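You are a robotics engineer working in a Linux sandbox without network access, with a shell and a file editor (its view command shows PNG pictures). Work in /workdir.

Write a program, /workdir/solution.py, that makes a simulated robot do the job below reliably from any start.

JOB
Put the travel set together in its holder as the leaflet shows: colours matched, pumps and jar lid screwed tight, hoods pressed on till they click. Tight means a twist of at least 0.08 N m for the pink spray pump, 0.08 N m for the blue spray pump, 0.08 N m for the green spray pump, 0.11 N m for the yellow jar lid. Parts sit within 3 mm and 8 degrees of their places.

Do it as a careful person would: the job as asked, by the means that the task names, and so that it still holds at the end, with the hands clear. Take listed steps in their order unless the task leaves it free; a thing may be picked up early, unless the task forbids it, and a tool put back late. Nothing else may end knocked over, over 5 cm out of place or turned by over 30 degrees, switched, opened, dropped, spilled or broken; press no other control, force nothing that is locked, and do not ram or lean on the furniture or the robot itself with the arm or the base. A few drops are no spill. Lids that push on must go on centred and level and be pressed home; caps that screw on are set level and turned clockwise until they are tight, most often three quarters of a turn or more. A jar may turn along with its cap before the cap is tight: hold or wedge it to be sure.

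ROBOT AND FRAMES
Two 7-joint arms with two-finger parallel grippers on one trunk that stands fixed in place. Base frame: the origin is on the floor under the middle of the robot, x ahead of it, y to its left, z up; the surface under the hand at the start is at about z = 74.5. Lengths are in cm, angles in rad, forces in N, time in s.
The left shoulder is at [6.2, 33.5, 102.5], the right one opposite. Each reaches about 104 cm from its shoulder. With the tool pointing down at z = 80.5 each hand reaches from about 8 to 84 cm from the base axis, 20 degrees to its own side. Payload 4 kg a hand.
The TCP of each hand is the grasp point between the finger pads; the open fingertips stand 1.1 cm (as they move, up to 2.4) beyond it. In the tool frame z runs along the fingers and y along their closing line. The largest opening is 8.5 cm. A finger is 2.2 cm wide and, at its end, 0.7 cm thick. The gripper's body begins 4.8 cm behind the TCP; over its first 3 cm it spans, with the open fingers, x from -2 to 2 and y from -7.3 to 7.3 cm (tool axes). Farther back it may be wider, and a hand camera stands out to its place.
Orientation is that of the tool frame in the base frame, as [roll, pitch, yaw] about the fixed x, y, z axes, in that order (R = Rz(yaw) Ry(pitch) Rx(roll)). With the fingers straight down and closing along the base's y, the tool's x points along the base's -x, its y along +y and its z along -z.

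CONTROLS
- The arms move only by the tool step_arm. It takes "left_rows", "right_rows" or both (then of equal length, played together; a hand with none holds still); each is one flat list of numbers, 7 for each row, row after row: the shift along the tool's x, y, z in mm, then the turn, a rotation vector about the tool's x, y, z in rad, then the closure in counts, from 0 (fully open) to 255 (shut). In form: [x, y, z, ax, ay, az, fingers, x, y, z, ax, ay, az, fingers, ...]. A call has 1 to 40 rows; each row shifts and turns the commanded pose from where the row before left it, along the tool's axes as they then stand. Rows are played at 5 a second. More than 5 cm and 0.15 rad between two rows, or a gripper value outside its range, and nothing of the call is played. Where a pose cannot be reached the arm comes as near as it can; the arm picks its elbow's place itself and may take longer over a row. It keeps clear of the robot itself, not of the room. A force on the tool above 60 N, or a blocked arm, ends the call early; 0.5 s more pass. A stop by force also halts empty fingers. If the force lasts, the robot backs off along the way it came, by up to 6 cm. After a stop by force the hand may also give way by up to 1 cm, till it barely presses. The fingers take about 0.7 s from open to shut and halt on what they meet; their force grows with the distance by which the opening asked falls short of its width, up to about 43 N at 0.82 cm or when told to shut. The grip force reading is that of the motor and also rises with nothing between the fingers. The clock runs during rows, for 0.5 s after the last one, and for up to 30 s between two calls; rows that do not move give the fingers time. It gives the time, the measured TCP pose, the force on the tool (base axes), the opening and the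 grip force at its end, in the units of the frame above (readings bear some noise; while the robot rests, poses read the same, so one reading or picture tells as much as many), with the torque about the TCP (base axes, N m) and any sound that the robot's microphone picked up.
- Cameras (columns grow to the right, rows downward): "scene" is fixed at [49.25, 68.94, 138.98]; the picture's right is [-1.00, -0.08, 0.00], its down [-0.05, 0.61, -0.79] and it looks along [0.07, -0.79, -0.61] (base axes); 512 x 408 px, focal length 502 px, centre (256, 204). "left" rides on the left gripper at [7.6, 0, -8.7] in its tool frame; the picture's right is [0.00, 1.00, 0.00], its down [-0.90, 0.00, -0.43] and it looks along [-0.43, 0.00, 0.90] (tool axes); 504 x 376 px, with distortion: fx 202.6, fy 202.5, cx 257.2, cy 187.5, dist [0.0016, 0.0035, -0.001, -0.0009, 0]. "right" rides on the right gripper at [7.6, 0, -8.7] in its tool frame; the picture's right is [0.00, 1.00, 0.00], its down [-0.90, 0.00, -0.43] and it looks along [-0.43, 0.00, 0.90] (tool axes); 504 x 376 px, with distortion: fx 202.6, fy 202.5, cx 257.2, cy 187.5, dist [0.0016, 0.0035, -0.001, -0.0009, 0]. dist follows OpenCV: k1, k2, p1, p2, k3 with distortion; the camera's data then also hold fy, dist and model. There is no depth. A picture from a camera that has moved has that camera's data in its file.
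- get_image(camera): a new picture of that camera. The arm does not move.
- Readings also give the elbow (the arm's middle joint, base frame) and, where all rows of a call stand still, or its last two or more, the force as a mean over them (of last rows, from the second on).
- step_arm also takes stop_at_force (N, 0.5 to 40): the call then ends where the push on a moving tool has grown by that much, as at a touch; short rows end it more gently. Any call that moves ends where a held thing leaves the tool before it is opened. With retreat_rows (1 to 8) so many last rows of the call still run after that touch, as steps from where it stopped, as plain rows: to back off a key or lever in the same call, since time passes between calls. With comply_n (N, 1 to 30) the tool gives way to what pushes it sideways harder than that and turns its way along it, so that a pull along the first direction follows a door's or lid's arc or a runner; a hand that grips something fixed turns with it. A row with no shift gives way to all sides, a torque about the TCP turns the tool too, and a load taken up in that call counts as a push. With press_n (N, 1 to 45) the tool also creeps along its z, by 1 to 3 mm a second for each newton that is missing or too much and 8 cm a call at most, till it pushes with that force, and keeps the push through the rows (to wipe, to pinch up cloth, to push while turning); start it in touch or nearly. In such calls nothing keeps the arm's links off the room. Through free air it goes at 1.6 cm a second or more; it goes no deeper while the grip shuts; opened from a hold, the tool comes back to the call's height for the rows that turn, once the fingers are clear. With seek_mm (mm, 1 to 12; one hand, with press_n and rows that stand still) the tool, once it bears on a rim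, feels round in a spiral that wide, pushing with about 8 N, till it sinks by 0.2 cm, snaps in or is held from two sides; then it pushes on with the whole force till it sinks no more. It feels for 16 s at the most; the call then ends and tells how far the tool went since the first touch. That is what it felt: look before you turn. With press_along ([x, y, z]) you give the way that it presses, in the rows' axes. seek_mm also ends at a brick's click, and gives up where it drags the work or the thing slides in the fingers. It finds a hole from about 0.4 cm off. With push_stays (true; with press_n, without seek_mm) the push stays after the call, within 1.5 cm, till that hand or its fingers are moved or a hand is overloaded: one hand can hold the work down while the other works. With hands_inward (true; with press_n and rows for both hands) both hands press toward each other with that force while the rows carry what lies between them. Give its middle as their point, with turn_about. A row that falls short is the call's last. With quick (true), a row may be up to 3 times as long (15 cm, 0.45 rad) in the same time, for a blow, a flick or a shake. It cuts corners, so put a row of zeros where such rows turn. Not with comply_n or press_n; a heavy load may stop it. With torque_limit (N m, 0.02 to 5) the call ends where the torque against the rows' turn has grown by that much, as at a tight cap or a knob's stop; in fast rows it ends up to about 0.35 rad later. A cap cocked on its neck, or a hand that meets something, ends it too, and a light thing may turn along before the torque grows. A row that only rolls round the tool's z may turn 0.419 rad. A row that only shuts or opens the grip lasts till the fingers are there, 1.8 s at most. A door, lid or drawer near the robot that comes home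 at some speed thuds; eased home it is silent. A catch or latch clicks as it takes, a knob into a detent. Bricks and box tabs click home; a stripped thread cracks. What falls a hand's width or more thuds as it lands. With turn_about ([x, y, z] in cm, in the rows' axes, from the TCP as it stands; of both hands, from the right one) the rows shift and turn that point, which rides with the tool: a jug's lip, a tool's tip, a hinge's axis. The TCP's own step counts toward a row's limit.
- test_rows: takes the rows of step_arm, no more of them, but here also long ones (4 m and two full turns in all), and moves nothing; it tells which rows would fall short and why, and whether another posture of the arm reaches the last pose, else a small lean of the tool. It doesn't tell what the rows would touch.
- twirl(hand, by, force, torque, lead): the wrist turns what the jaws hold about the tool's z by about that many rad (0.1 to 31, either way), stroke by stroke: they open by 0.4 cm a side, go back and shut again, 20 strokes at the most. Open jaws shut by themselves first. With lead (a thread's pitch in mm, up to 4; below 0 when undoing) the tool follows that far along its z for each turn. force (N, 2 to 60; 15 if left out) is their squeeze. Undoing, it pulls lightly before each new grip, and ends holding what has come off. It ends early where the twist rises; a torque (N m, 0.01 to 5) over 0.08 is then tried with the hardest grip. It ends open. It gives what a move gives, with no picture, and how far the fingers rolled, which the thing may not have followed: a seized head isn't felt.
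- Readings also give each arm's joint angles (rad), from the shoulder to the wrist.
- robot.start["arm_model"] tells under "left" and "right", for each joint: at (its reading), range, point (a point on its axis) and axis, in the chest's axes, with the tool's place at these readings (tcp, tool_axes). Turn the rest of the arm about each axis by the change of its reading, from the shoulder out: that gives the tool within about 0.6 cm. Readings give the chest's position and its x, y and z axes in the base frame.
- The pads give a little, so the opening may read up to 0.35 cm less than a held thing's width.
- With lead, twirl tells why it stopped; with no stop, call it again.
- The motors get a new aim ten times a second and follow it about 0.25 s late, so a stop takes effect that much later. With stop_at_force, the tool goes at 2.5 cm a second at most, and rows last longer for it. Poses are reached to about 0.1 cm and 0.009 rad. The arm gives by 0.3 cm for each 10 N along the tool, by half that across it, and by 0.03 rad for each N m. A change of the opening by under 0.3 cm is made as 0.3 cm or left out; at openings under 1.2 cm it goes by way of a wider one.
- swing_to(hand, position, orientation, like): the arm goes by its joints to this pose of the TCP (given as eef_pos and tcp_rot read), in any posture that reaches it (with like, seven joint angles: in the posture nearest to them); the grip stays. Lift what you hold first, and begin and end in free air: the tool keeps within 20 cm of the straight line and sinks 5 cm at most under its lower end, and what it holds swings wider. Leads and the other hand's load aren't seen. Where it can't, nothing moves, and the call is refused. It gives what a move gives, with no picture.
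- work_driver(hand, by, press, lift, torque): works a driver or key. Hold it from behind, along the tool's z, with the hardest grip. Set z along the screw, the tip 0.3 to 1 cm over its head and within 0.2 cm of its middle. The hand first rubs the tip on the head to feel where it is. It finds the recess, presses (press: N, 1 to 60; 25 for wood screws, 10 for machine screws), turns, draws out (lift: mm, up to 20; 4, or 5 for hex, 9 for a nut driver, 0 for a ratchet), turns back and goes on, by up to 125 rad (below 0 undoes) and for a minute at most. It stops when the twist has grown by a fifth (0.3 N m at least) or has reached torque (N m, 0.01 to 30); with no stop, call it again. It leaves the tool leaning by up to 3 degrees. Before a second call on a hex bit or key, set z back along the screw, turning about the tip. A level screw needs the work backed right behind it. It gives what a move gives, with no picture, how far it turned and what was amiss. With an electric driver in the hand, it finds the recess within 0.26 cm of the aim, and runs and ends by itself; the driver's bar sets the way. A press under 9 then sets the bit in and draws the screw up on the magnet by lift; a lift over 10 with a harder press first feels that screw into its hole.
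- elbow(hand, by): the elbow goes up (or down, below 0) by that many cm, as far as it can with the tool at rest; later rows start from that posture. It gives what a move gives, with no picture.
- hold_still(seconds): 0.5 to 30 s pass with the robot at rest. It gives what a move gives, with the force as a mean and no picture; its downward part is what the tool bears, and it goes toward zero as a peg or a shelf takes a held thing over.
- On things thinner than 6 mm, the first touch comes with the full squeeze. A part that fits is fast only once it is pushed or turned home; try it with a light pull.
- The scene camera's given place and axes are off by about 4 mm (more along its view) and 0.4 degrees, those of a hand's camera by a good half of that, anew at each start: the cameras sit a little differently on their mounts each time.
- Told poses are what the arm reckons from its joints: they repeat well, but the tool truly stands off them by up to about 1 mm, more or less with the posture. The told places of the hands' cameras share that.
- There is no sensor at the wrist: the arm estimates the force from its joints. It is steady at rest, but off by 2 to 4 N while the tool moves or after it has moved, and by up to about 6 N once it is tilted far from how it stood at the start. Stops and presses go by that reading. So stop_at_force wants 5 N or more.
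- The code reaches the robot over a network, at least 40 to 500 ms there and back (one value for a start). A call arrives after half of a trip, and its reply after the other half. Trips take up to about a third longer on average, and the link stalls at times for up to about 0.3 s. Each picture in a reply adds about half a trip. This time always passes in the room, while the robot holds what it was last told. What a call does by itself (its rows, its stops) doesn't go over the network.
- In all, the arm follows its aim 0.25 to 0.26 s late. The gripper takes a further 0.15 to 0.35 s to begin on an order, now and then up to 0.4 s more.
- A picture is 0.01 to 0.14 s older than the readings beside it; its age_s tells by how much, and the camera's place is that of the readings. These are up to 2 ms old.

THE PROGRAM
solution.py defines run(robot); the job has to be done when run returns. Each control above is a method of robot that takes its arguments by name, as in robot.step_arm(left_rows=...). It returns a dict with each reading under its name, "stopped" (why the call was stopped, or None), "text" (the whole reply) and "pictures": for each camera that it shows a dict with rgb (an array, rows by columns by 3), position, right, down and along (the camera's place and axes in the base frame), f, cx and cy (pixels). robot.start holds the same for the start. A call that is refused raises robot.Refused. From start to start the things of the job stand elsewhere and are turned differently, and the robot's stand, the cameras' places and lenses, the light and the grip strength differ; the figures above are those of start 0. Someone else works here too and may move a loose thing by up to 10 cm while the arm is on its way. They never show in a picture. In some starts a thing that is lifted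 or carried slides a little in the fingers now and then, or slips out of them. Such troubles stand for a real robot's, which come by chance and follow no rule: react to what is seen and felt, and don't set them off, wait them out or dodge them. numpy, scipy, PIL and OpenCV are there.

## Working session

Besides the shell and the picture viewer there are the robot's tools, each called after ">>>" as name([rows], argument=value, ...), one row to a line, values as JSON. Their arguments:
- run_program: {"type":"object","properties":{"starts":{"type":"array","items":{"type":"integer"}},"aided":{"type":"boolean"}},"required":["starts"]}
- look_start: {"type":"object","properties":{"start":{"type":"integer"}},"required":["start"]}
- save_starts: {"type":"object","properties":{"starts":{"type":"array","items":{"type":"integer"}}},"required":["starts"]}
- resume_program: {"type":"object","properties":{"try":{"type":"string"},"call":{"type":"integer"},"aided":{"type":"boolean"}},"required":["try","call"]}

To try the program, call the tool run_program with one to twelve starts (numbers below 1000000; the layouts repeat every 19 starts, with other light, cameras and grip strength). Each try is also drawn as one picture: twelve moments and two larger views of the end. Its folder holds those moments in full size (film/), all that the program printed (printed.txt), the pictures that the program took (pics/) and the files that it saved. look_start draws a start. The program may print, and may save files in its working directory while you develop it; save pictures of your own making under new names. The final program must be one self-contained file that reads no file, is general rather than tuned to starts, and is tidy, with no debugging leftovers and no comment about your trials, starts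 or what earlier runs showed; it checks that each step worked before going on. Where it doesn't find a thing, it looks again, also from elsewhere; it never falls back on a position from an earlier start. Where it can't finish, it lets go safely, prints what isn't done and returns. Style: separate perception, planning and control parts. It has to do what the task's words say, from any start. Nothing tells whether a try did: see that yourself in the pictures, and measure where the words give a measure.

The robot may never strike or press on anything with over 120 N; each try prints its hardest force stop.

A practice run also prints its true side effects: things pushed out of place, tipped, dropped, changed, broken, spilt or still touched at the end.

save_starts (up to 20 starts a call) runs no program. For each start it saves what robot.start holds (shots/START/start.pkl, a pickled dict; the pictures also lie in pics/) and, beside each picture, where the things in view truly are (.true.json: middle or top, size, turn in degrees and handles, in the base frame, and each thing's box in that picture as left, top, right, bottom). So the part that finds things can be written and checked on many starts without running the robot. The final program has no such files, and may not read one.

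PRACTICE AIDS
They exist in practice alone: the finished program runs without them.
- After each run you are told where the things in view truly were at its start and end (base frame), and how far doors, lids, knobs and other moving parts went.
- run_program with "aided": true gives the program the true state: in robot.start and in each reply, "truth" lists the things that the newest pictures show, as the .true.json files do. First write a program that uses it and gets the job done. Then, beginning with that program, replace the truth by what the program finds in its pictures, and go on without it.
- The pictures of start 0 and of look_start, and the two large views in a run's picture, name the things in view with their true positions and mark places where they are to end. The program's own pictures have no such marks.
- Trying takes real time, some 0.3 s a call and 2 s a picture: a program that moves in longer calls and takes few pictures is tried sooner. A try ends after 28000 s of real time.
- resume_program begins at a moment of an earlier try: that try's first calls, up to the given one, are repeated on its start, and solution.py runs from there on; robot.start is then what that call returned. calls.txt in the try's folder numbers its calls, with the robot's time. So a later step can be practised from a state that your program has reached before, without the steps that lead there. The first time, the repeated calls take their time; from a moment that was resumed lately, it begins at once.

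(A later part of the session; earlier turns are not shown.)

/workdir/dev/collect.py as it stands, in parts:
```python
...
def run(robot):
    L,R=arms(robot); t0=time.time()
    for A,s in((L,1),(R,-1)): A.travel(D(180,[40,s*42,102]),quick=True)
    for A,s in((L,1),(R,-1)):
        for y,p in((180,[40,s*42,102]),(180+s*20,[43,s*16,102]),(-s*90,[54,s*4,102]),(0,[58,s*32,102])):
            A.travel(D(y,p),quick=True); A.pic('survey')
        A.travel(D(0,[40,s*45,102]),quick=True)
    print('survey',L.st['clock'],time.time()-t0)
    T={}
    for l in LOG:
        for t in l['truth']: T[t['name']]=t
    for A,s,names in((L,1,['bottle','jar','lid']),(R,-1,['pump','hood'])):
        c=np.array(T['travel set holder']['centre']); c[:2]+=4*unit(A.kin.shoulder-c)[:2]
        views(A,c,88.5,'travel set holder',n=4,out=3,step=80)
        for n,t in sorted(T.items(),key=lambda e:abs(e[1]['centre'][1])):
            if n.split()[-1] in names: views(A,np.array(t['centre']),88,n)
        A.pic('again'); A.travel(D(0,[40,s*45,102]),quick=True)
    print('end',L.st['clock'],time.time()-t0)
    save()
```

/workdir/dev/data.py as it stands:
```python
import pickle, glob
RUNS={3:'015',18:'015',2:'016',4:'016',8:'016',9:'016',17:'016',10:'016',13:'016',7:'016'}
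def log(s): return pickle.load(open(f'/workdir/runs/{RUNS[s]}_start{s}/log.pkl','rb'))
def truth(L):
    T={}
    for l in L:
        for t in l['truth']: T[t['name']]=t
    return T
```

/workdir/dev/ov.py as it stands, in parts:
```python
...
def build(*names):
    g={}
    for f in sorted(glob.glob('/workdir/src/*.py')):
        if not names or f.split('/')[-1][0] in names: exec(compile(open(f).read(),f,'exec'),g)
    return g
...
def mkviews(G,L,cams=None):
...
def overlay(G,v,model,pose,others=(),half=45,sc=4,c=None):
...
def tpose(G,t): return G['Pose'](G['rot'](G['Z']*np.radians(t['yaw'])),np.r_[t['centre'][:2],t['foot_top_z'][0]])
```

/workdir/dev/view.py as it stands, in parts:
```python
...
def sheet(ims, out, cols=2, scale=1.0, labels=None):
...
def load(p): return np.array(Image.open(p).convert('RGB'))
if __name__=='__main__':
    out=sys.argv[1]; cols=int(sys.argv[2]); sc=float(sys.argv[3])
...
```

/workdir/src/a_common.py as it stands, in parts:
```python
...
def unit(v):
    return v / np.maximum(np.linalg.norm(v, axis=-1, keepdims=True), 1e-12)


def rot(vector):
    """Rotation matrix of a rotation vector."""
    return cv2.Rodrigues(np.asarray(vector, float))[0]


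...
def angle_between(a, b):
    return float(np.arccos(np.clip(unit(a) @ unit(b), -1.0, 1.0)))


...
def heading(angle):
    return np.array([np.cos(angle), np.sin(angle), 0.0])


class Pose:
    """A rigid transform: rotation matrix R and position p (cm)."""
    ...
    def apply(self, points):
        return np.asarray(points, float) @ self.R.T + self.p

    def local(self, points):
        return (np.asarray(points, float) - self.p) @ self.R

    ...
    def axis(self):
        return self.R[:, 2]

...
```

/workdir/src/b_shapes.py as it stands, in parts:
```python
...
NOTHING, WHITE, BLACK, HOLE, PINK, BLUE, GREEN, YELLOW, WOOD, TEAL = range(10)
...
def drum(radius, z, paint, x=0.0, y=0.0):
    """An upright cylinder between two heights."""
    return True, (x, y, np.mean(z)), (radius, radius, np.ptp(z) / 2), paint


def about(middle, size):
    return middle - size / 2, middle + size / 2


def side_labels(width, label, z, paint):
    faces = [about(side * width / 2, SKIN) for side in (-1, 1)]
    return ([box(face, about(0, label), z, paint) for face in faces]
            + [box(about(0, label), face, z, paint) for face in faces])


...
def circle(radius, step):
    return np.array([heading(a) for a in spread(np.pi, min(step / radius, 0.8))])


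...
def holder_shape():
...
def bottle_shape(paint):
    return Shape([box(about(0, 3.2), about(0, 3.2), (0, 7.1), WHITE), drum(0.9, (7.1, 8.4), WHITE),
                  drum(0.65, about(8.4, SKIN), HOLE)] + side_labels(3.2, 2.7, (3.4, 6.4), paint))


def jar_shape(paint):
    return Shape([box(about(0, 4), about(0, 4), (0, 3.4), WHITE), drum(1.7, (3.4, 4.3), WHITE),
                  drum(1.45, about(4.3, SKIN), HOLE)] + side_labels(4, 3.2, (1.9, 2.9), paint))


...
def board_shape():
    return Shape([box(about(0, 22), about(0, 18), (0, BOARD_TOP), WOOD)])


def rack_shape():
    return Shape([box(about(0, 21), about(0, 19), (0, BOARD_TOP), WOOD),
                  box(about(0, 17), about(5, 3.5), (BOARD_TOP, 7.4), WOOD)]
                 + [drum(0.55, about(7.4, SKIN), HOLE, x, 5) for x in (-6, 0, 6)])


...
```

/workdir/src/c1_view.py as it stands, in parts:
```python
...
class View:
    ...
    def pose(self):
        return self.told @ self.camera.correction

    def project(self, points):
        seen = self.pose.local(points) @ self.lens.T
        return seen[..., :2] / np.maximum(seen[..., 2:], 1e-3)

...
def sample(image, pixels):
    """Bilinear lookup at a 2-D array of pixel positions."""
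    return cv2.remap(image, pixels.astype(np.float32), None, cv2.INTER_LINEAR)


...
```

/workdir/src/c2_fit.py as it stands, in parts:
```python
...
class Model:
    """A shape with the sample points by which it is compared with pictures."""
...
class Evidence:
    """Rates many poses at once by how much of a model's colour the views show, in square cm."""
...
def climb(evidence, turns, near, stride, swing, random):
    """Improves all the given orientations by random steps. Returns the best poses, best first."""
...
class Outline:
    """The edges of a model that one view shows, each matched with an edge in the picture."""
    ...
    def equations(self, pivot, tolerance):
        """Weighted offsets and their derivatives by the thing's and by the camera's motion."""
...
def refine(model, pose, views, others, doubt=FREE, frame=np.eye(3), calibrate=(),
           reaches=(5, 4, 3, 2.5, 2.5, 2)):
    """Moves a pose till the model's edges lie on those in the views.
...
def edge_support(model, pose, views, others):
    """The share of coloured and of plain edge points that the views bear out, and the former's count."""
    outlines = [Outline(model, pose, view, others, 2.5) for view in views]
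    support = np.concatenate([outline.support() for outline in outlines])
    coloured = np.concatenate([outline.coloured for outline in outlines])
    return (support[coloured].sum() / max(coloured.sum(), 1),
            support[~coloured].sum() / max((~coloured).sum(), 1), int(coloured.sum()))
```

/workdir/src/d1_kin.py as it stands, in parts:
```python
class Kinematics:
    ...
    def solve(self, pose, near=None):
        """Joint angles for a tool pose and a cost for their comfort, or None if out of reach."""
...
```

View /workdir/tmp/a.png

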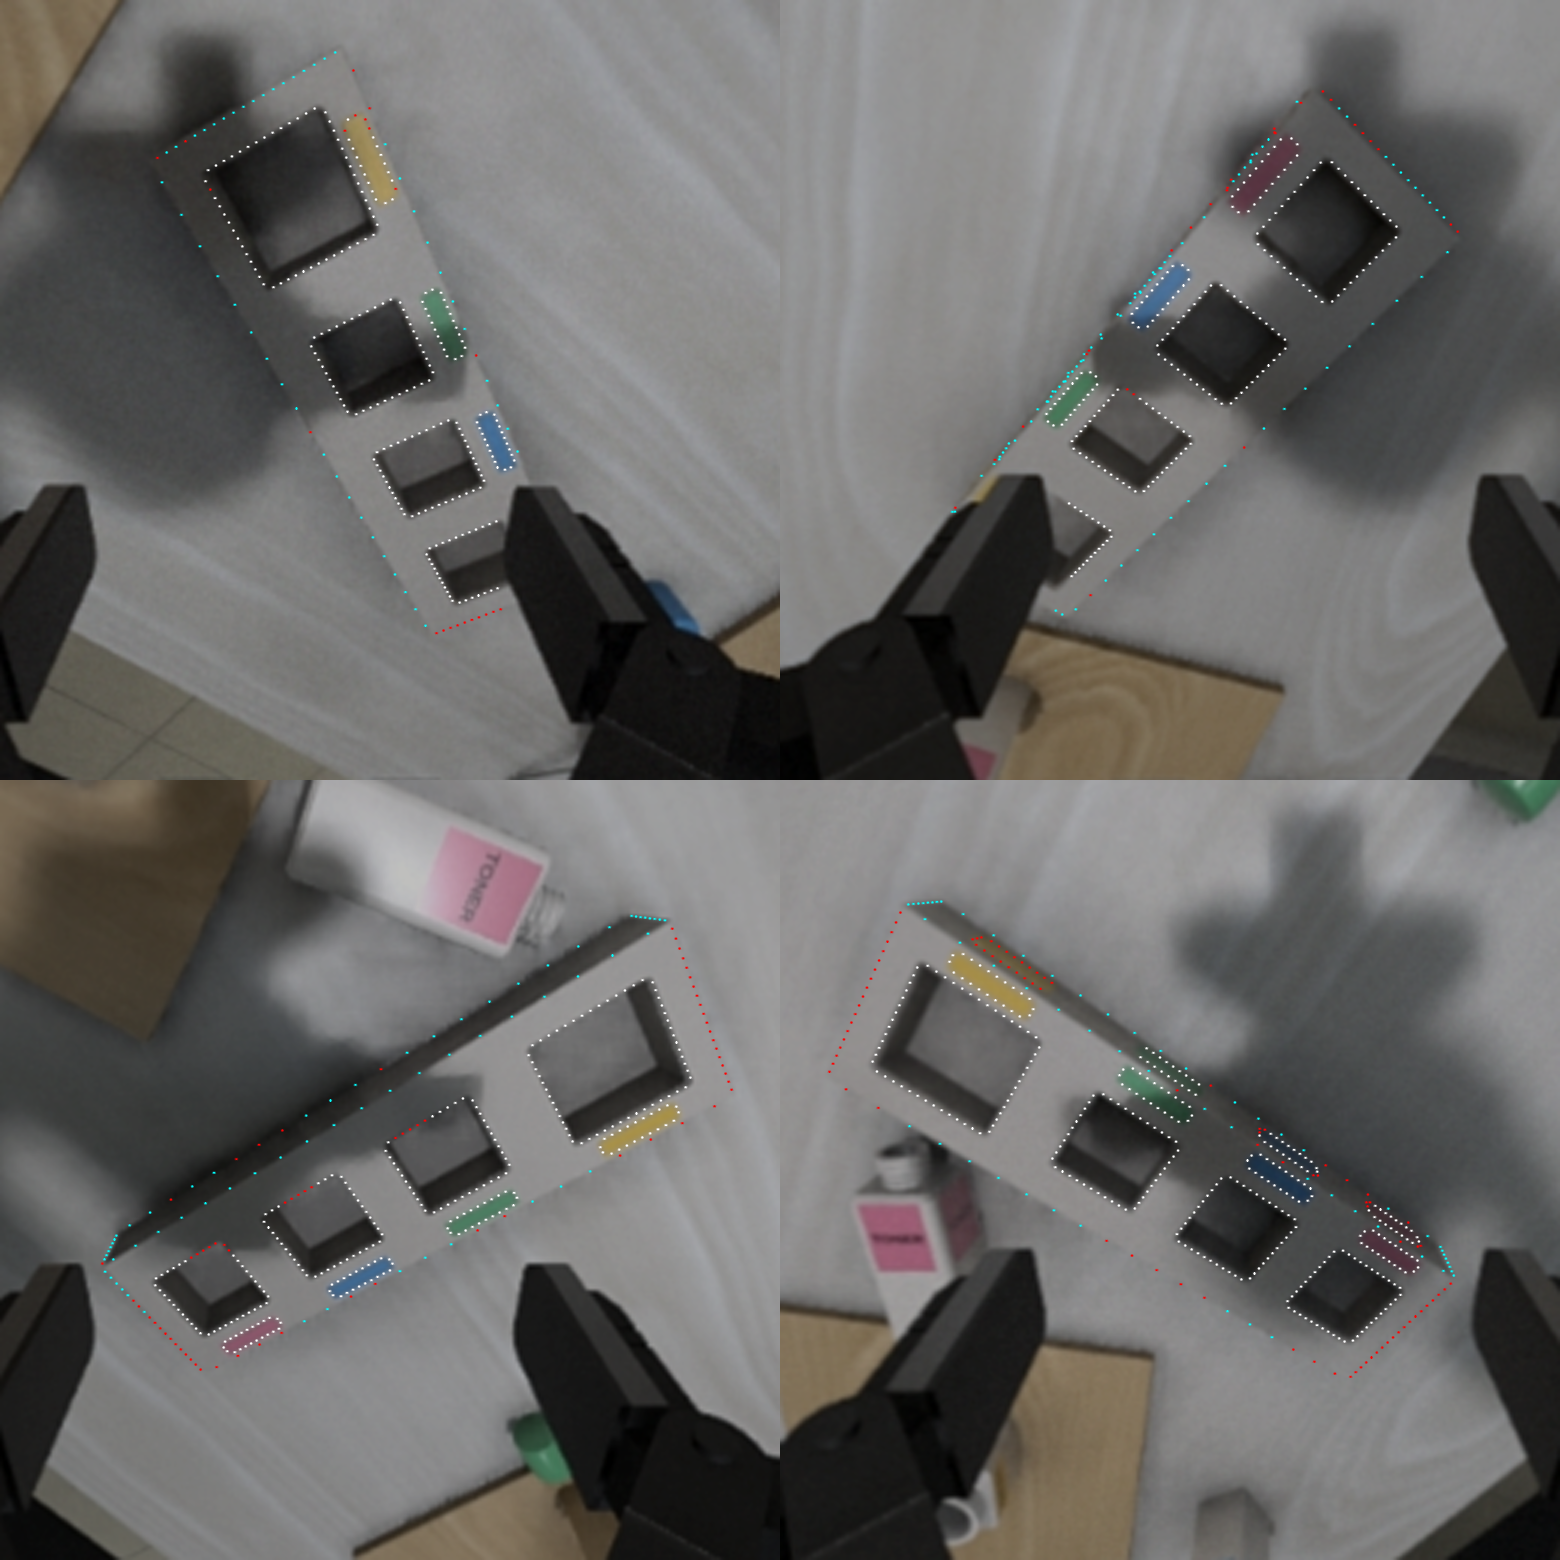

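```bash
cd /workdir && cat > /tmp/loc.py <<'E'
import sys,time; sys.path.insert(0,'dev')
from data import *; from view import *
from ov import *
G=build('a','b','c'); globals().update(G)
np.set_printoptions(suppress=True,linewidth=200,precision=2)
CAL=pickle.load(open('tmp/cal.pkl','rb'))
SH=dict(bottle=bottle_shape,jar=jar_shape,pump=pump_shape,hood=hood_shape,lid=lid_shape)
COL={v:k for k,v in COLOUR_NAMES.items()}
def resting_turns():
    lying=[rot(Z*a)@rot(Y*t) for a in np.arange(0,2*np.pi,np.pi/12) for t in (1.2,np.pi/2,np.pi/2,1.95)]
    up=[rot(Z*a)@rot(X*f) for a in np.linspace(0,np.pi/2,24) for f in (0,np.pi)]
    return np.array(lying+up)
rnd=np.random.default_rng(0)
def locate(M,vs,others,near):
    ev=Evidence(M,vs,others,near,6)
    best=climb(ev,resting_turns(),near,1.0,0.35,rnd)[0]
    F=rot(X*np.pi); flip=best@Pose(F,M.anchor-F@M.anchor)
    out=[]
    for P in(best,flip):
        P=refine(M,P,vs,others)
        out.append((ev(P.R[None],P.p[None])[0],*edge_support(M,P,vs,others),P))
    return out
if __name__=='__main__':
  RES={}; ims={}
  for s in RUNS:
    L=log(s); T=truth(L); V,cams=mkviews(G,L)
    for h in cams: cams[h].correction=Pose(*CAL[s,h])
    fixed=[(rack_shape(),tpose(G,T['pump rack'])),(holder_shape(),tpose(G,T['travel set holder'])),(board_shape(),tpose(G,T['bottle board']))]
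    for n,t in T.items():
        k=n.split()[-1]
        if k not in SH: continue
        M=Model(SH[k](COL[n.split()[0]])); vs=[v for v in V if v.tag==n]
        if not vs: continue
        c=np.array(t['centre']); near=c+(Z*0.8 if k=='bottle' and t['tilt']<45 else 0)+rnd.normal(size=3)*0.3
        t0=time.time(); out=locate(M,vs,fixed,near); dt=time.time()-t0
        key=lambda o:o[0]*0.1+o[1]+o[2]
        if k in('hood','lid'): out.sort(key=lambda o:-o[-1].axis[2])
        else: out.sort(key=key,reverse=True)
        P=out[0][-1]; RES[s,n]=(P.R,P.p)
        ctr=P.apply([0,0,0.8] if k=='pump' else M.shape.middle)
        print(s,f'{n.split()[0]:6s} {k:6s}',(ctr-c)*10,'tilt',round(np.degrees(angle_between(P.axis,Z))),t['tilt'],np.array(out[0][:4]),np.array(out[1][:3]),round(dt,1))
        ims.setdefault(k,[]).append(overlay(G,vs[1],M,P,fixed,half=50 if k in('bottle','pump') else 33,sc=3 if k in('bottle','pump') else 4))
  pickle.dump(RES,open('tmp/res.pkl','wb'))
  for k in ims: sheet(ims[k],f'tmp/{k}.png',cols=6 if len(ims[k])>10 else 5)
E
python3 /tmp/loc.py > tmp/o.txt; grep -E "bottle|jar" tmp/o.txt | sort -k3,3 -s
```

```text
3 pink   bottle [ 0.86 -0.56  5.15] tilt 1 0 [  2.14   0.48   0.41 231.  ] [3.08 0.49 0.18] 0.2
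3 blue   bottle [ 0.49 -0.69  5.36] tilt 9 0 [  1.56   0.41   0.28 115.  ] [2.12 0.35 0.23] 0.1
18 pink   bottle [-2.23 -0.84 19.62] tilt 172 0 [  2.92   0.38   0.29 130.  ] [2.09 0.37 0.36] 0.2
18 blue   bottle [-1.93  4.2   0.39] tilt 89 90 [  5.13   0.64   0.43 202.  ] [4.87 0.64 0.19] 0.1
2 pink   bottle [ 3.72 -5.15  0.06] tilt 90 90 [  4.45   0.6    0.34 238.  ] [4.62 0.58 0.26] 0.2
2 blue   bottle [-0.97 -0.05  3.68] tilt 2 0 [  1.26   0.31   0.52 163.  ] [1.88 0.34 0.26] 0.2
4 pink   bottle [-0.61  1.34  4.65] tilt 2 0 [  1.59   0.4    0.41 190.  ] [2.22 0.39 0.27] 0.2
4 blue   bottle [-0.25  0.22  5.48] tilt 1 0 [  0.93   0.45   0.38 227.  ] [1.39 0.46 0.2 ] 0.2
8 pink   bottle [-5.61  2.7  -0.63] tilt 89 90 [  5.19   0.61   0.36 239.  ] [5.07 0.62 0.23] 0.1
8 blue   bottle [-5.34 -2.45 -0.3 ] tilt 89 90 [  4.51   0.53   0.39 233.  ] [4.32 0.53 0.17] 0.2
9 pink   bottle [ 0.79 -0.07  5.85] tilt 1 0 [  1.58   0.45   0.42 216.  ] [2.22 0.43 0.23] 0.2
9 blue   bottle [-5.02 -1.3   0.24] tilt 89 90 [  4.15   0.54   0.42 216.  ] [4.04 0.53 0.2 ] 0.2
17 pink   bottle [-0.28 -0.06  5.31] tilt 1 0 [  2.26   0.46   0.35 230.  ] [3.16 0.46 0.23] 0.2
17 blue   bottle [-2.79 -0.31 18.78] tilt 169 0 [  1.69   0.38   0.27 102.  ] [1.21 0.36 0.31] 0.2
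10 pink   bottle [-1.26  0.77  4.93] tilt 15 0 [  0.34   0.19   0.26 232.  ] [0.43 0.2  0.21] 0.2
10 blue   bottle [-1.32  1.01  5.31] tilt 17 0 [  0.44   0.22   0.29 153.  ] [0.49 0.23 0.24] 0.2
13 pink   bottle [-1.72  1.3   4.31] tilt 0 0 [  1.71   0.35   0.48 176.  ] [2.41 0.34 0.27] 0.2
13 blue   bottle [-0.42  1.02  3.13] tilt 2 0 [  0.38   0.28   0.48 228.  ] [0.86 0.32 0.29] 0.2
7 pink   bottle [-0.19 -0.36  5.11] tilt 0 0 [  2.66   0.5    0.42 230.  ] [3.86 0.55 0.24] 0.2
7 blue   bottle [ 0.36 -0.44  4.61] tilt 1 0 [  1.78   0.57   0.41 183.  ] [2.61 0.56 0.24] 0.2
3 green  bottle [-1.29 -0.76  4.5 ] tilt 1 0 [ -0.12   0.3    0.43 184.  ] [-0.09  0.33  0.25] 0.2
18 green  bottle [ 0.05 -0.64  3.78] tilt 1 0 [  0.73   0.26   0.49 237.  ] [1.33 0.34 0.28] 0.1
2 green  bottle [ 0.35 -0.76  4.83] tilt 2 0 [  1.97   0.5    0.44 166.  ] [2.87 0.52 0.23] 0.1
4 green  bottle [-6.13  1.82  0.83] tilt 91 90 [  5.01   0.66   0.42 194.  ] [4.95 0.65 0.27] 0.2
8 green  bottle [0.05 0.83 4.78] tilt 1 0 [  1.85   0.51   0.37 182.  ] [2.62 0.54 0.23] 0.2
9 green  bottle [-2.01  4.89 -0.58] tilt 90 90 [  2.63   0.57   0.36 239.  ] [2.17 0.58 0.15] 0.1
17 green  bottle [-1.31  1.01  2.41] tilt 9 0 [  0.     0.19   0.31 144.  ] [-0.06  0.21  0.23] 0.2
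10 green  bottle [-7.78  3.02 -2.63] tilt 21 0 [ -0.21   0.16   0.28 164.  ] [-0.28  0.15  0.23] 0.2
13 green  bottle [-4.07  6.58 -4.44] tilt 9 0 [ -1.16   0.14   0.3  153.  ] [-1.64  0.19  0.26] 0.2
7 green  bottle [-0.65  1.84  0.22] tilt 18 0 [  0.08   0.15   0.33 108.  ] [0.01 0.18 0.24] 0.2
3 yellow jar    [ 2.11 -1.63  1.33] tilt 16 12 [  0.14   0.34   0.58 106.  ] [0.07 0.39 0.38] 0.1
18 yellow jar    [  2.54  16.86 -32.4 ] tilt 9 0 [-0.47  0.22  0.4  83.  ] [-0.69  0.25  0.33] 0.1
2 yellow jar    [ 0.03 -0.74  0.95] tilt 0 0 [ -0.04   0.4    0.71 168.  ] [0.05 0.48 0.35] 0.1
4 yellow jar    [0.15 0.6  0.58] tilt 4 0 [ -0.56   0.33   0.69 142.  ] [-0.89  0.35  0.43] 0.1
8 yellow jar    [-1.06  0.52  0.71] tilt 1 0 [ -0.1    0.35   0.67 169.  ] [0.04 0.36 0.37] 0.1
9 yellow jar    [-0.06  3.1  -4.56] tilt 9 0 [-0.41  0.36  0.52 78.  ] [-0.46  0.34  0.41] 0.1
17 yellow jar    [ 0.12 -0.34  0.32] tilt 16 15 [  0.33   0.33   0.6  124.  ] [0.53 0.47 0.4 ] 0.1
10 yellow jar    [ -8.3    9.53 -12.8 ] tilt 157 0 [-0.99  0.3   0.32 73.  ] [-0.8   0.23  0.32] 0.2
13 yellow jar    [-0.76  0.61  0.52] tilt 17 16 [ -0.06   0.39   0.72 157.  ] [-0.2   0.5   0.36] 0.1
7 yellow jar    [-0.31 -1.85 -2.86] tilt 6 10 [-0.64  0.28  0.54 90.  ] [-0.54  0.28  0.37] 0.1
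```

View /workdir/tmp/bottle.png

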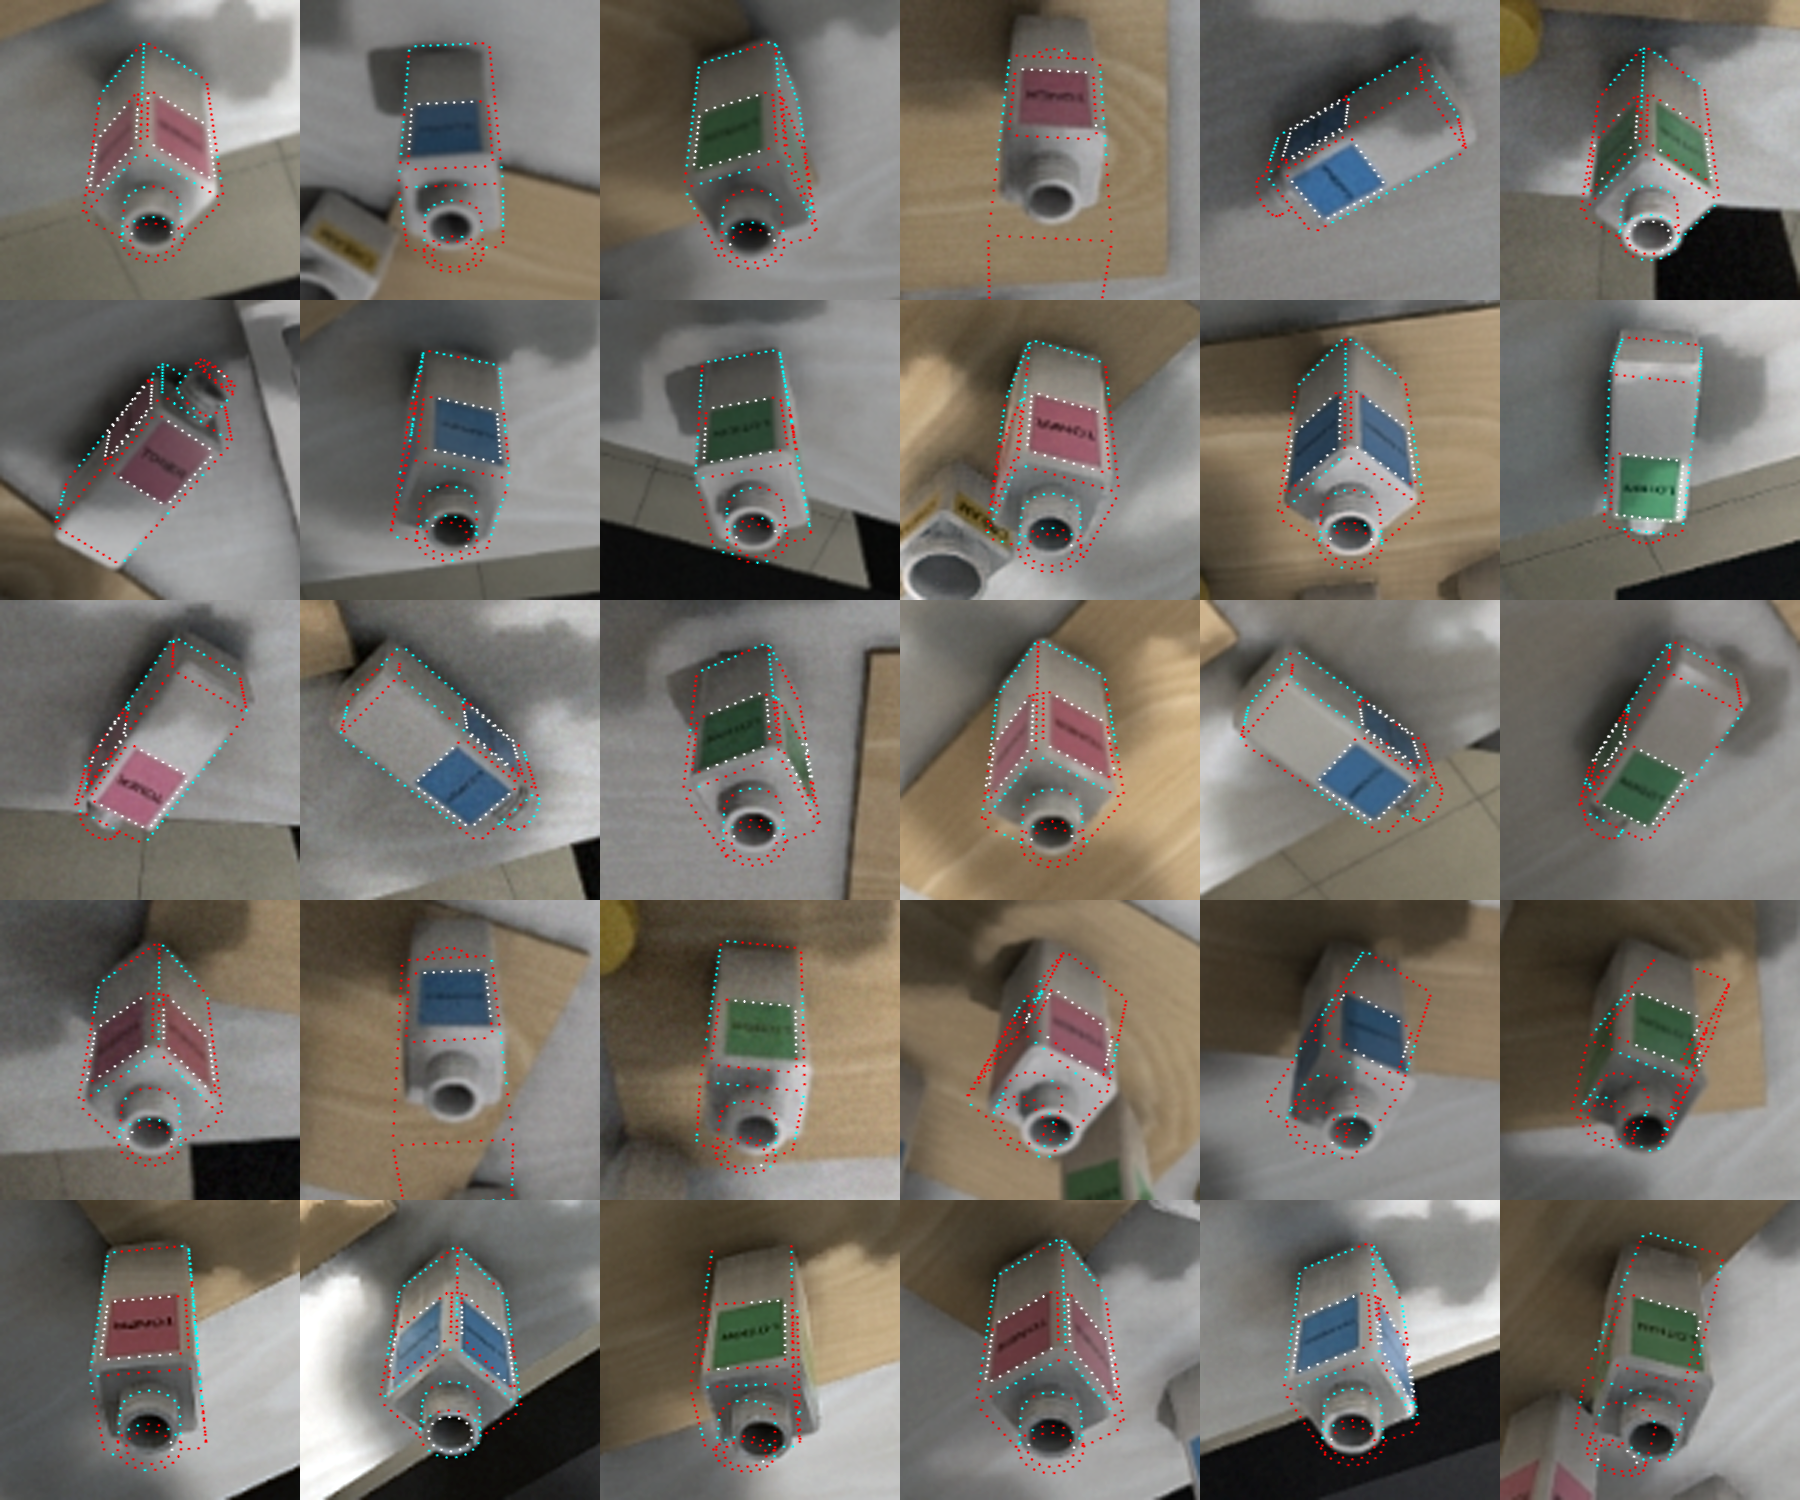

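```bash
cd /workdir && cat > /tmp/b.py <<'E'
exec(open('/tmp/loc.py').read().split("if __name__")[0])
A={}
def plane(v,P,o,ex,ey,w,h,ppc=50):
    a,b=np.meshgrid((np.arange(int(w*ppc))+.5)/ppc-w/2,h/2-(np.arange(int(h*ppc))+.5)/ppc)
    return sample(v.rgb,v.project(P.apply(o+a[...,None]*ex+b[...,None]*ey))).astype(float)
for s in RUNS:
    L=log(s); T=truth(L); V,cams=mkviews(G,[l for l in L if l['tag'].endswith(('bottle','jar'))])
    for h in cams: cams[h].correction=Pose(*CAL[s,h])
    for v in V:
        t=T[v.tag]; k=v.tag.split()[-1]
        if t['tilt']: continue
        P=tpose(G,t); w,H=(1.6,8.4) if k=='bottle' else (2,4.3)
        for i in range(4):
            d=heading(i*np.pi/2)
            if d@unit(P.local(v.pose.p)-d*w-Z*H*0.6)>0.4:
                A.setdefault(k+' side',[]).append(plane(v,P,d*w+Z*4,np.cross(Z,d),Z,6,10))
        e=unit(P.local(v.pose.p)*[1,1,0])
        A.setdefault(k+' top',[]).append(plane(v,P,Z*H,np.cross(Z,e),-e,6,10))
        A.setdefault(k+' mid',[]).append(plane(v,P,Z*4,np.cross(Z,e),Z,6,10))
ims=[]
for k,a in A.items():
    im=np.mean(a,0); im=np.clip(im*200/np.percentile(im,95),0,255).astype(np.uint8)
    for i in range(0,300,25):
        for j in range(0,500,25): cv2.circle(im,(i,j),2 if i%50==0 and j%50==0 else 0,(255,0,0),-1)
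    ims.append(im)
sheet(ims,'tmp/a.png',cols=6,labels=[f'{k} {len(a)}' for k,a in A.items()])
E
python3 /tmp/b.py
```

```text
(no output)
```

View /workdir/tmp/a.png

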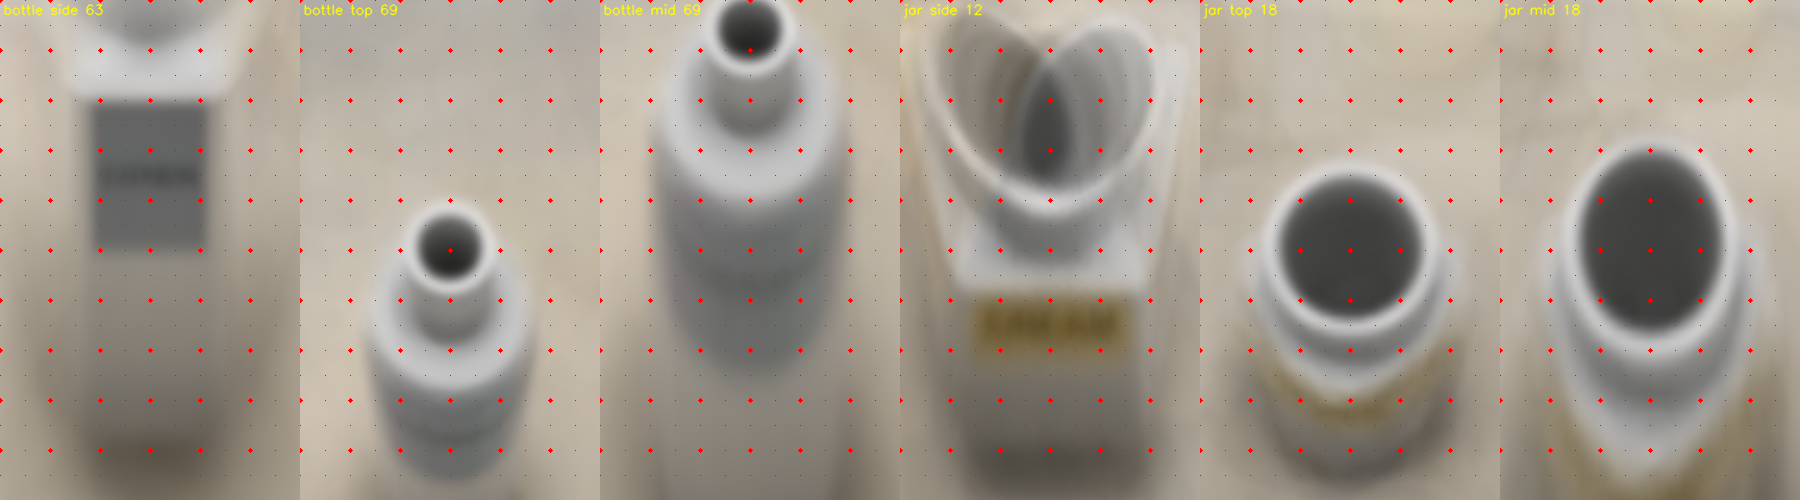

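```bash
cd /workdir && python3 - <<'E'
p='/workdir/src/b_shapes.py'; s=open(p).read()
s=s.replace("(0, 7.1), WHITE), drum(0.9, (7.1, 8.4), WHITE)","(0, 7.15), WHITE), drum(0.95, (7.15, 8.4), WHITE)").replace("drum(0.65, about(8.4","drum(0.68, about(8.4").replace("side_labels(3.2, 2.7, (3.4, 6.4)","side_labels(3.2, 2.3, (4.0, 7.0)")
s=s.replace("(0, 3.4), WHITE), drum(1.7, (3.4, 4.3)","(0, 3.25), WHITE), drum(1.75, (3.25, 4.3)").replace("side_labels(4, 3.2, (1.9, 2.9)","side_labels(4, 3.1, (1.85, 3.1)")
open(p,'w').write(s)
E
cat > /tmp/dims.py <<'E'
exec(open('/tmp/loc.py').read().split("if __name__")[0])
RES=pickle.load(open('tmp/res.pkl','rb')); A={}
for s in RUNS:
    L=log(s); T=truth(L); V,cams=mkviews(G,L[8:])
    for h in cams: cams[h].correction=Pose(*CAL[s,h])
    fixed=[(rack_shape(),tpose(G,T['pump rack'])),(board_shape(),tpose(G,T['bottle board']))]
    for n,t in T.items():
        k=n.split()[-1]; vs=[v for v in V if v.tag==n]
        if k not in sys.argv[1:] or not vs: continue
        if k=='holder': M=Model(holder_shape()); P=refine(M,tpose(G,t),vs,[],FLAT)
        else: M=Model(SH[k](COL[n.split()[0]])); P=Pose(*RES[s,n])
        if edge_support(M,P,vs,fixed)[0]<0.4: continue
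        for v in vs:
            o=Outline(M,P,v,fixed,3); off,J,_=o.equations(P.p,2.5)
            loc=P.local(o.points); g=J[:,3:]@P.R
            for q,gi,r,pt in zip(loc,g,off,o.paints):
                rr=np.hypot(*q[:2]); e=np.r_[q[:2]/max(rr,1e-6),0]; done=False
                for i in np.flatnonzero(M.shape.round):
                    if abs(rr-M.shape.half[i,0])<1e-3 and abs(q[2]-M.shape.centre[i,2])<M.shape.half[i,2]+1e-3:
                        rim=abs(abs(q[2]-M.shape.centre[i,2])-M.shape.half[i,2])<0.02
                        A.setdefault((k,'rim r,z' if rim else 'flank r',round(rr,2),round(q[2],1) if rim else 0),[]).append([gi@e,gi[2]*rim,r]); done=True; break
                if done: continue
                if k!='holder':
                    j=np.argmax(np.abs(q[:2])); sg=np.sign(q); q=np.array([abs(q[1-j]),abs(q[j]),q[2]]); gi=np.array([gi[1-j]*sg[1-j],gi[j]*sg[j],gi[2]])
                    ends=[set(np.round(np.abs(np.r_[M.shape.centre[:,a]+M.shape.half[:,a],M.shape.centre[:,a]-M.shape.half[:,a]]),3)) for a in(0,0,2)]
                else: ends=[set(np.round(np.r_[M.shape.centre[:,a]+M.shape.half[:,a],M.shape.centre[:,a]-M.shape.half[:,a]],3)) for a in(0,1,2)]
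                on=[a for a in range(3) if min(abs(q[a]-x) for x in ends[a])<0.008]
                if len(on)==2: A.setdefault((k,''.join('xyz'[a] for a in on),*[round(q[a],2) for a in on]),[]).append([gi[on[0]],gi[on[1]],r])
for k,a in sorted(A.items()):
    a=np.array(a)
    if len(a)<40: continue
    x=np.linalg.solve(a[:,:2].T@a[:,:2]+np.eye(2)*100,a[:,:2].T@a[:,2])
    print(k[0],k[1],float(k[2]),float(k[3]),len(a),x)
E
python3 /tmp/loc.py > tmp/o.txt; grep -E "bottle|jar" tmp/o.txt | sort -k3,3 -s | cut -c1-100; python3 /tmp/dims.py bottle jar pump hood lid
```

```text
3 pink   bottle [ 0.24 -0.31 -0.43] tilt 0 0 [  2.74   0.71   0.49 241.  ] [4.01 0.73 0.17] 0.2
3 blue   bottle [ 0.03 -0.53 -0.61] tilt 0 0 [  2.02   0.54   0.5  198.  ] [2.92 0.58 0.19] 0.2
18 pink   bottle [-0.7  -1.22  0.  ] tilt 0 0 [  2.33   0.52   0.63 209.  ] [3.41 0.57 0.27] 0.2
18 blue   bottle [-0.37 -2.36  1.  ] tilt 91 90 [  5.96   0.77   0.54 227.  ] [5.7  0.78 0.24] 0.2
2 pink   bottle [-0.01 -0.77  0.08] tilt 89 90 [  5.39   0.78   0.57 229.  ] [5.59 0.77 0.27] 0.2
2 blue   bottle [-0.22 -1.   -0.06] tilt 0 0 [  1.85   0.54   0.58 204.  ] [2.71 0.61 0.2 ] 0.2
4 pink   bottle [-0.27  0.65 -0.25] tilt 1 0 [  2.36   0.59   0.56 198.  ] [3.3  0.68 0.32] 0.2
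4 blue   bottle [-0.37  0.39 -0.22] tilt 1 0 [  1.74   0.63   0.61 238.  ] [2.54 0.63 0.28] 0.2
8 pink   bottle [-0.23 -0.45 -0.06] tilt 90 90 [  6.03   0.78   0.58 240.  ] [5.88 0.8  0.22] 0.2
8 blue   bottle [ 0.11  1.02 -0.29] tilt 90 90 [  5.51   0.69   0.57 245.  ] [5.17 0.71 0.2 ] 0.2
9 pink   bottle [0.99 0.31 0.12] tilt 1 0 [  2.28   0.65   0.54 237.  ] [3.43 0.69 0.23] 0.2
9 blue   bottle [0.96 0.46 0.33] tilt 90 90 [  5.19   0.69   0.58 246.  ] [4.94 0.71 0.23] 0.2
17 pink   bottle [ 0.07 -0.16 -0.13] tilt 0 0 [  2.81   0.7    0.53 239.  ] [4.13 0.71 0.26] 0.2
17 blue   bottle [-0.09 -0.72 -0.97] tilt 2 0 [  1.63   0.43   0.5  211.  ] [2.41 0.43 0.34] 0.2
10 pink   bottle [-2.78 -2.28 -0.43] tilt 8 0 [  0.86   0.38   0.39 194.  ] [1.3  0.32 0.26] 0.2
10 blue   bottle [-1.89 -0.43 -1.56] tilt 21 0 [  0.87   0.32   0.34 137.  ] [1.23 0.35 0.26] 0.2
13 pink   bottle [-0.35  0.71 -0.41] tilt 0 0 [  2.31   0.61   0.64 182.  ] [3.52 0.67 0.34] 0.2
13 blue   bottle [-0.71  1.01 -0.68] tilt 1 0 [  1.27   0.5    0.59 236.  ] [1.86 0.57 0.33] 0.2
7 pink   bottle [ 0.1  -0.33 -0.55] tilt 0 0 [  3.15   0.72   0.58 240.  ] [4.67 0.77 0.25] 0.2
7 blue   bottle [ 0.16 -0.34 -0.8 ] tilt 0 0 [  2.47   0.82   0.58 194.  ] [3.68 0.85 0.3 ] 0.2
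3 green  bottle [-0.53 -0.62  0.03] tilt 0 0 [  0.58   0.48   0.61 203.  ] [0.86 0.5  0.24] 0.2
18 green  bottle [-1.27 -1.53 -0.12] tilt 1 0 [  1.59   0.55   0.57 240.  ] [2.34 0.56 0.26] 0.2
2 green  bottle [ 0.6  -0.84 -0.26] tilt 0 0 [  2.62   0.7    0.6  197.  ] [3.81 0.76 0.29] 0.2
4 green  bottle [-0.77 -0.12  0.37] tilt 89 90 [  6.18   0.94   0.63 168.  ] [6.   0.91 0.28] 0.1
8 green  bottle [-0.28  0.79 -1.12] tilt 1 0 [  2.63   0.79   0.55 200.  ] [3.91 0.78 0.2 ] 0.2
9 green  bottle [ 0.22 -0.81  0.09] tilt 90 90 [  3.69   0.73   0.64 238.  ] [3.11 0.74 0.22] 0.2
17 green  bottle [-1.8  -1.71 -2.69] tilt 4 0 [  0.28   0.23   0.49 207.  ] [0.6  0.32 0.33] 0.2
10 green  bottle [-5.17 -1.54 -0.12] tilt 19 0 [  0.34   0.2    0.32 129.  ] [0.19 0.28 0.23] 0.2
13 green  bottle [ 0.36  1.11 -2.22] tilt 4 0 [ -0.68   0.22   0.53 188.  ] [-0.92  0.28  0.37] 0.2
7 green  bottle [-2.64 -1.11 -5.24] tilt 19 0 [  0.44   0.2    0.34 160.  ] [0.4  0.21 0.24] 0.2
3 yellow jar    [-2.24  3.96 -7.4 ] tilt 12 12 [ -0.14   0.35   0.46 132.  ] [-0.24  0.38  0.3 ] 0.1
18 yellow jar    [ -0.    13.48 -23.93] tilt 4 0 [ -0.83   0.23   0.41 137.  ] [-0.96  0.22  0.29] 0
2 yellow jar    [ 0.1  -0.85  0.81] tilt 0 0 [ -0.3    0.52   0.76 210.  ] [-0.32  0.6   0.31] 0.2
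4 yellow jar    [-0.68  0.1   0.84] tilt 0 0 [ -0.89   0.37   0.82 216.  ] [-1.02  0.42  0.31] 0.1
8 yellow jar    [-0.98  0.71  0.62] tilt 1 0 [ -0.41   0.44   0.72 211.  ] [-0.38  0.47  0.32] 0.2
9 yellow jar    [1.43 0.05 1.02] tilt 1 0 [ -0.66   0.45   0.68 148.  ] [-0.77  0.48  0.34] 0.1
17 yellow jar    [ 0.18 -1.45 -0.12] tilt 13 15 [  0.13   0.49   0.62 136.  ] [0.13 0.49 0.38] 0.1
10 yellow jar    [ -9.91   7.21 -16.29] tilt 5 0 [ -1.2    0.22   0.34 148.  ] [-1.23  0.23  0.27] 0
13 yellow jar    [54.5  19.59  5.36] tilt 70 16 [  0.32   0.05   0.25 115.  ] [0.03 0.03 0.28] 0.2
7 yellow jar    [ 0.35 -2.08 -1.86] tilt 5 10 [ -0.86   0.28   0.53 156.  ] [-0.97  0.29  0.36] 0.2
bottle flank r 0.95 0.0 514 [-0.06  0.  ]
bottle rim r,z 0.68 8.4 802 [-0.05  0.08]
bottle rim r,z 0.95 7.1 215 [-0.08  0.  ]
bottle rim r,z 0.95 7.2 361 [-0.08 -0.  ]
bottle rim r,z 0.95 8.4 1276 [-0.07  0.01]
bottle xy 1.15 1.6 2403 [-0.    0.02]
bottle xy 1.6 1.6 3933 [-0.08 -0.08]
bottle yz 1.6 0.0 1525 [-0.05  0.08]
bottle yz 1.6 4.0 924 [0.01 0.02]
bottle yz 1.6 7.0 945 [ 0.01 -0.01]
bottle yz 1.6 7.15 2189 [ 0.02 -0.12]
hood flank r 1.2 0.0 1486 [-0.07  0.  ]
hood rim r,z 1.2 0.0 757 [-0.11  0.03]
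hood rim r,z 1.2 2.6 1315 [-0.04 -0.  ]
jar flank r 1.75 0.0 72 [-0.05  0.  ]
jar rim r,z 1.45 4.3 360 [-0.05  0.  ]
jar rim r,z 1.75 3.2 111 [-0.03 -0.  ]
jar rim r,z 1.75 3.3 93 [-0.02  0.02]
jar rim r,z 1.75 4.3 444 [-0.02 -0.03]
jar xy 1.55 2.0 125 [0. 0.]
jar xy 2.0 2.0 334 [-0.08 -0.08]
jar yz 2.0 -0.0 264 [0.01 0.12]
jar yz 2.0 1.85 200 [0.01 0.05]
jar yz 2.0 3.1 240 [-0.02  0.01]
jar yz 2.0 3.25 371 [-0.  -0.1]
lid flank r 2.1 0.0 207 [-0.05  0.  ]
lid rim r,z 2.1 -0.0 483 [-0.13 -0.09]
lid rim r,z 2.1 1.3 899 [-0.02 -0.01]
pump flank r 0.2 0.0 2620 [-0.05  0.  ]
pump flank r 0.4 0.0 700 [-0.06  0.  ]
pump flank r 0.68 0.0 750 [-0.05  0.  ]
pump flank r 0.88 0.0 160 [-0.02  0.  ]
pump flank r 1.3 0.0 838 [-0.05  0.  ]
pump rim r,z 0.68 2.2 229 [-0.01 -0.05]
pump rim r,z 0.68 3.6 713 [-0.02 -0.03]
pump rim r,z 0.88 2.2 659 [-0.09 -0.03]
pump rim r,z 1.3 -0.0 1051 [-0.04  0.08]
pump rim r,z 1.3 1.6 656 [-0.07 -0.03]
```

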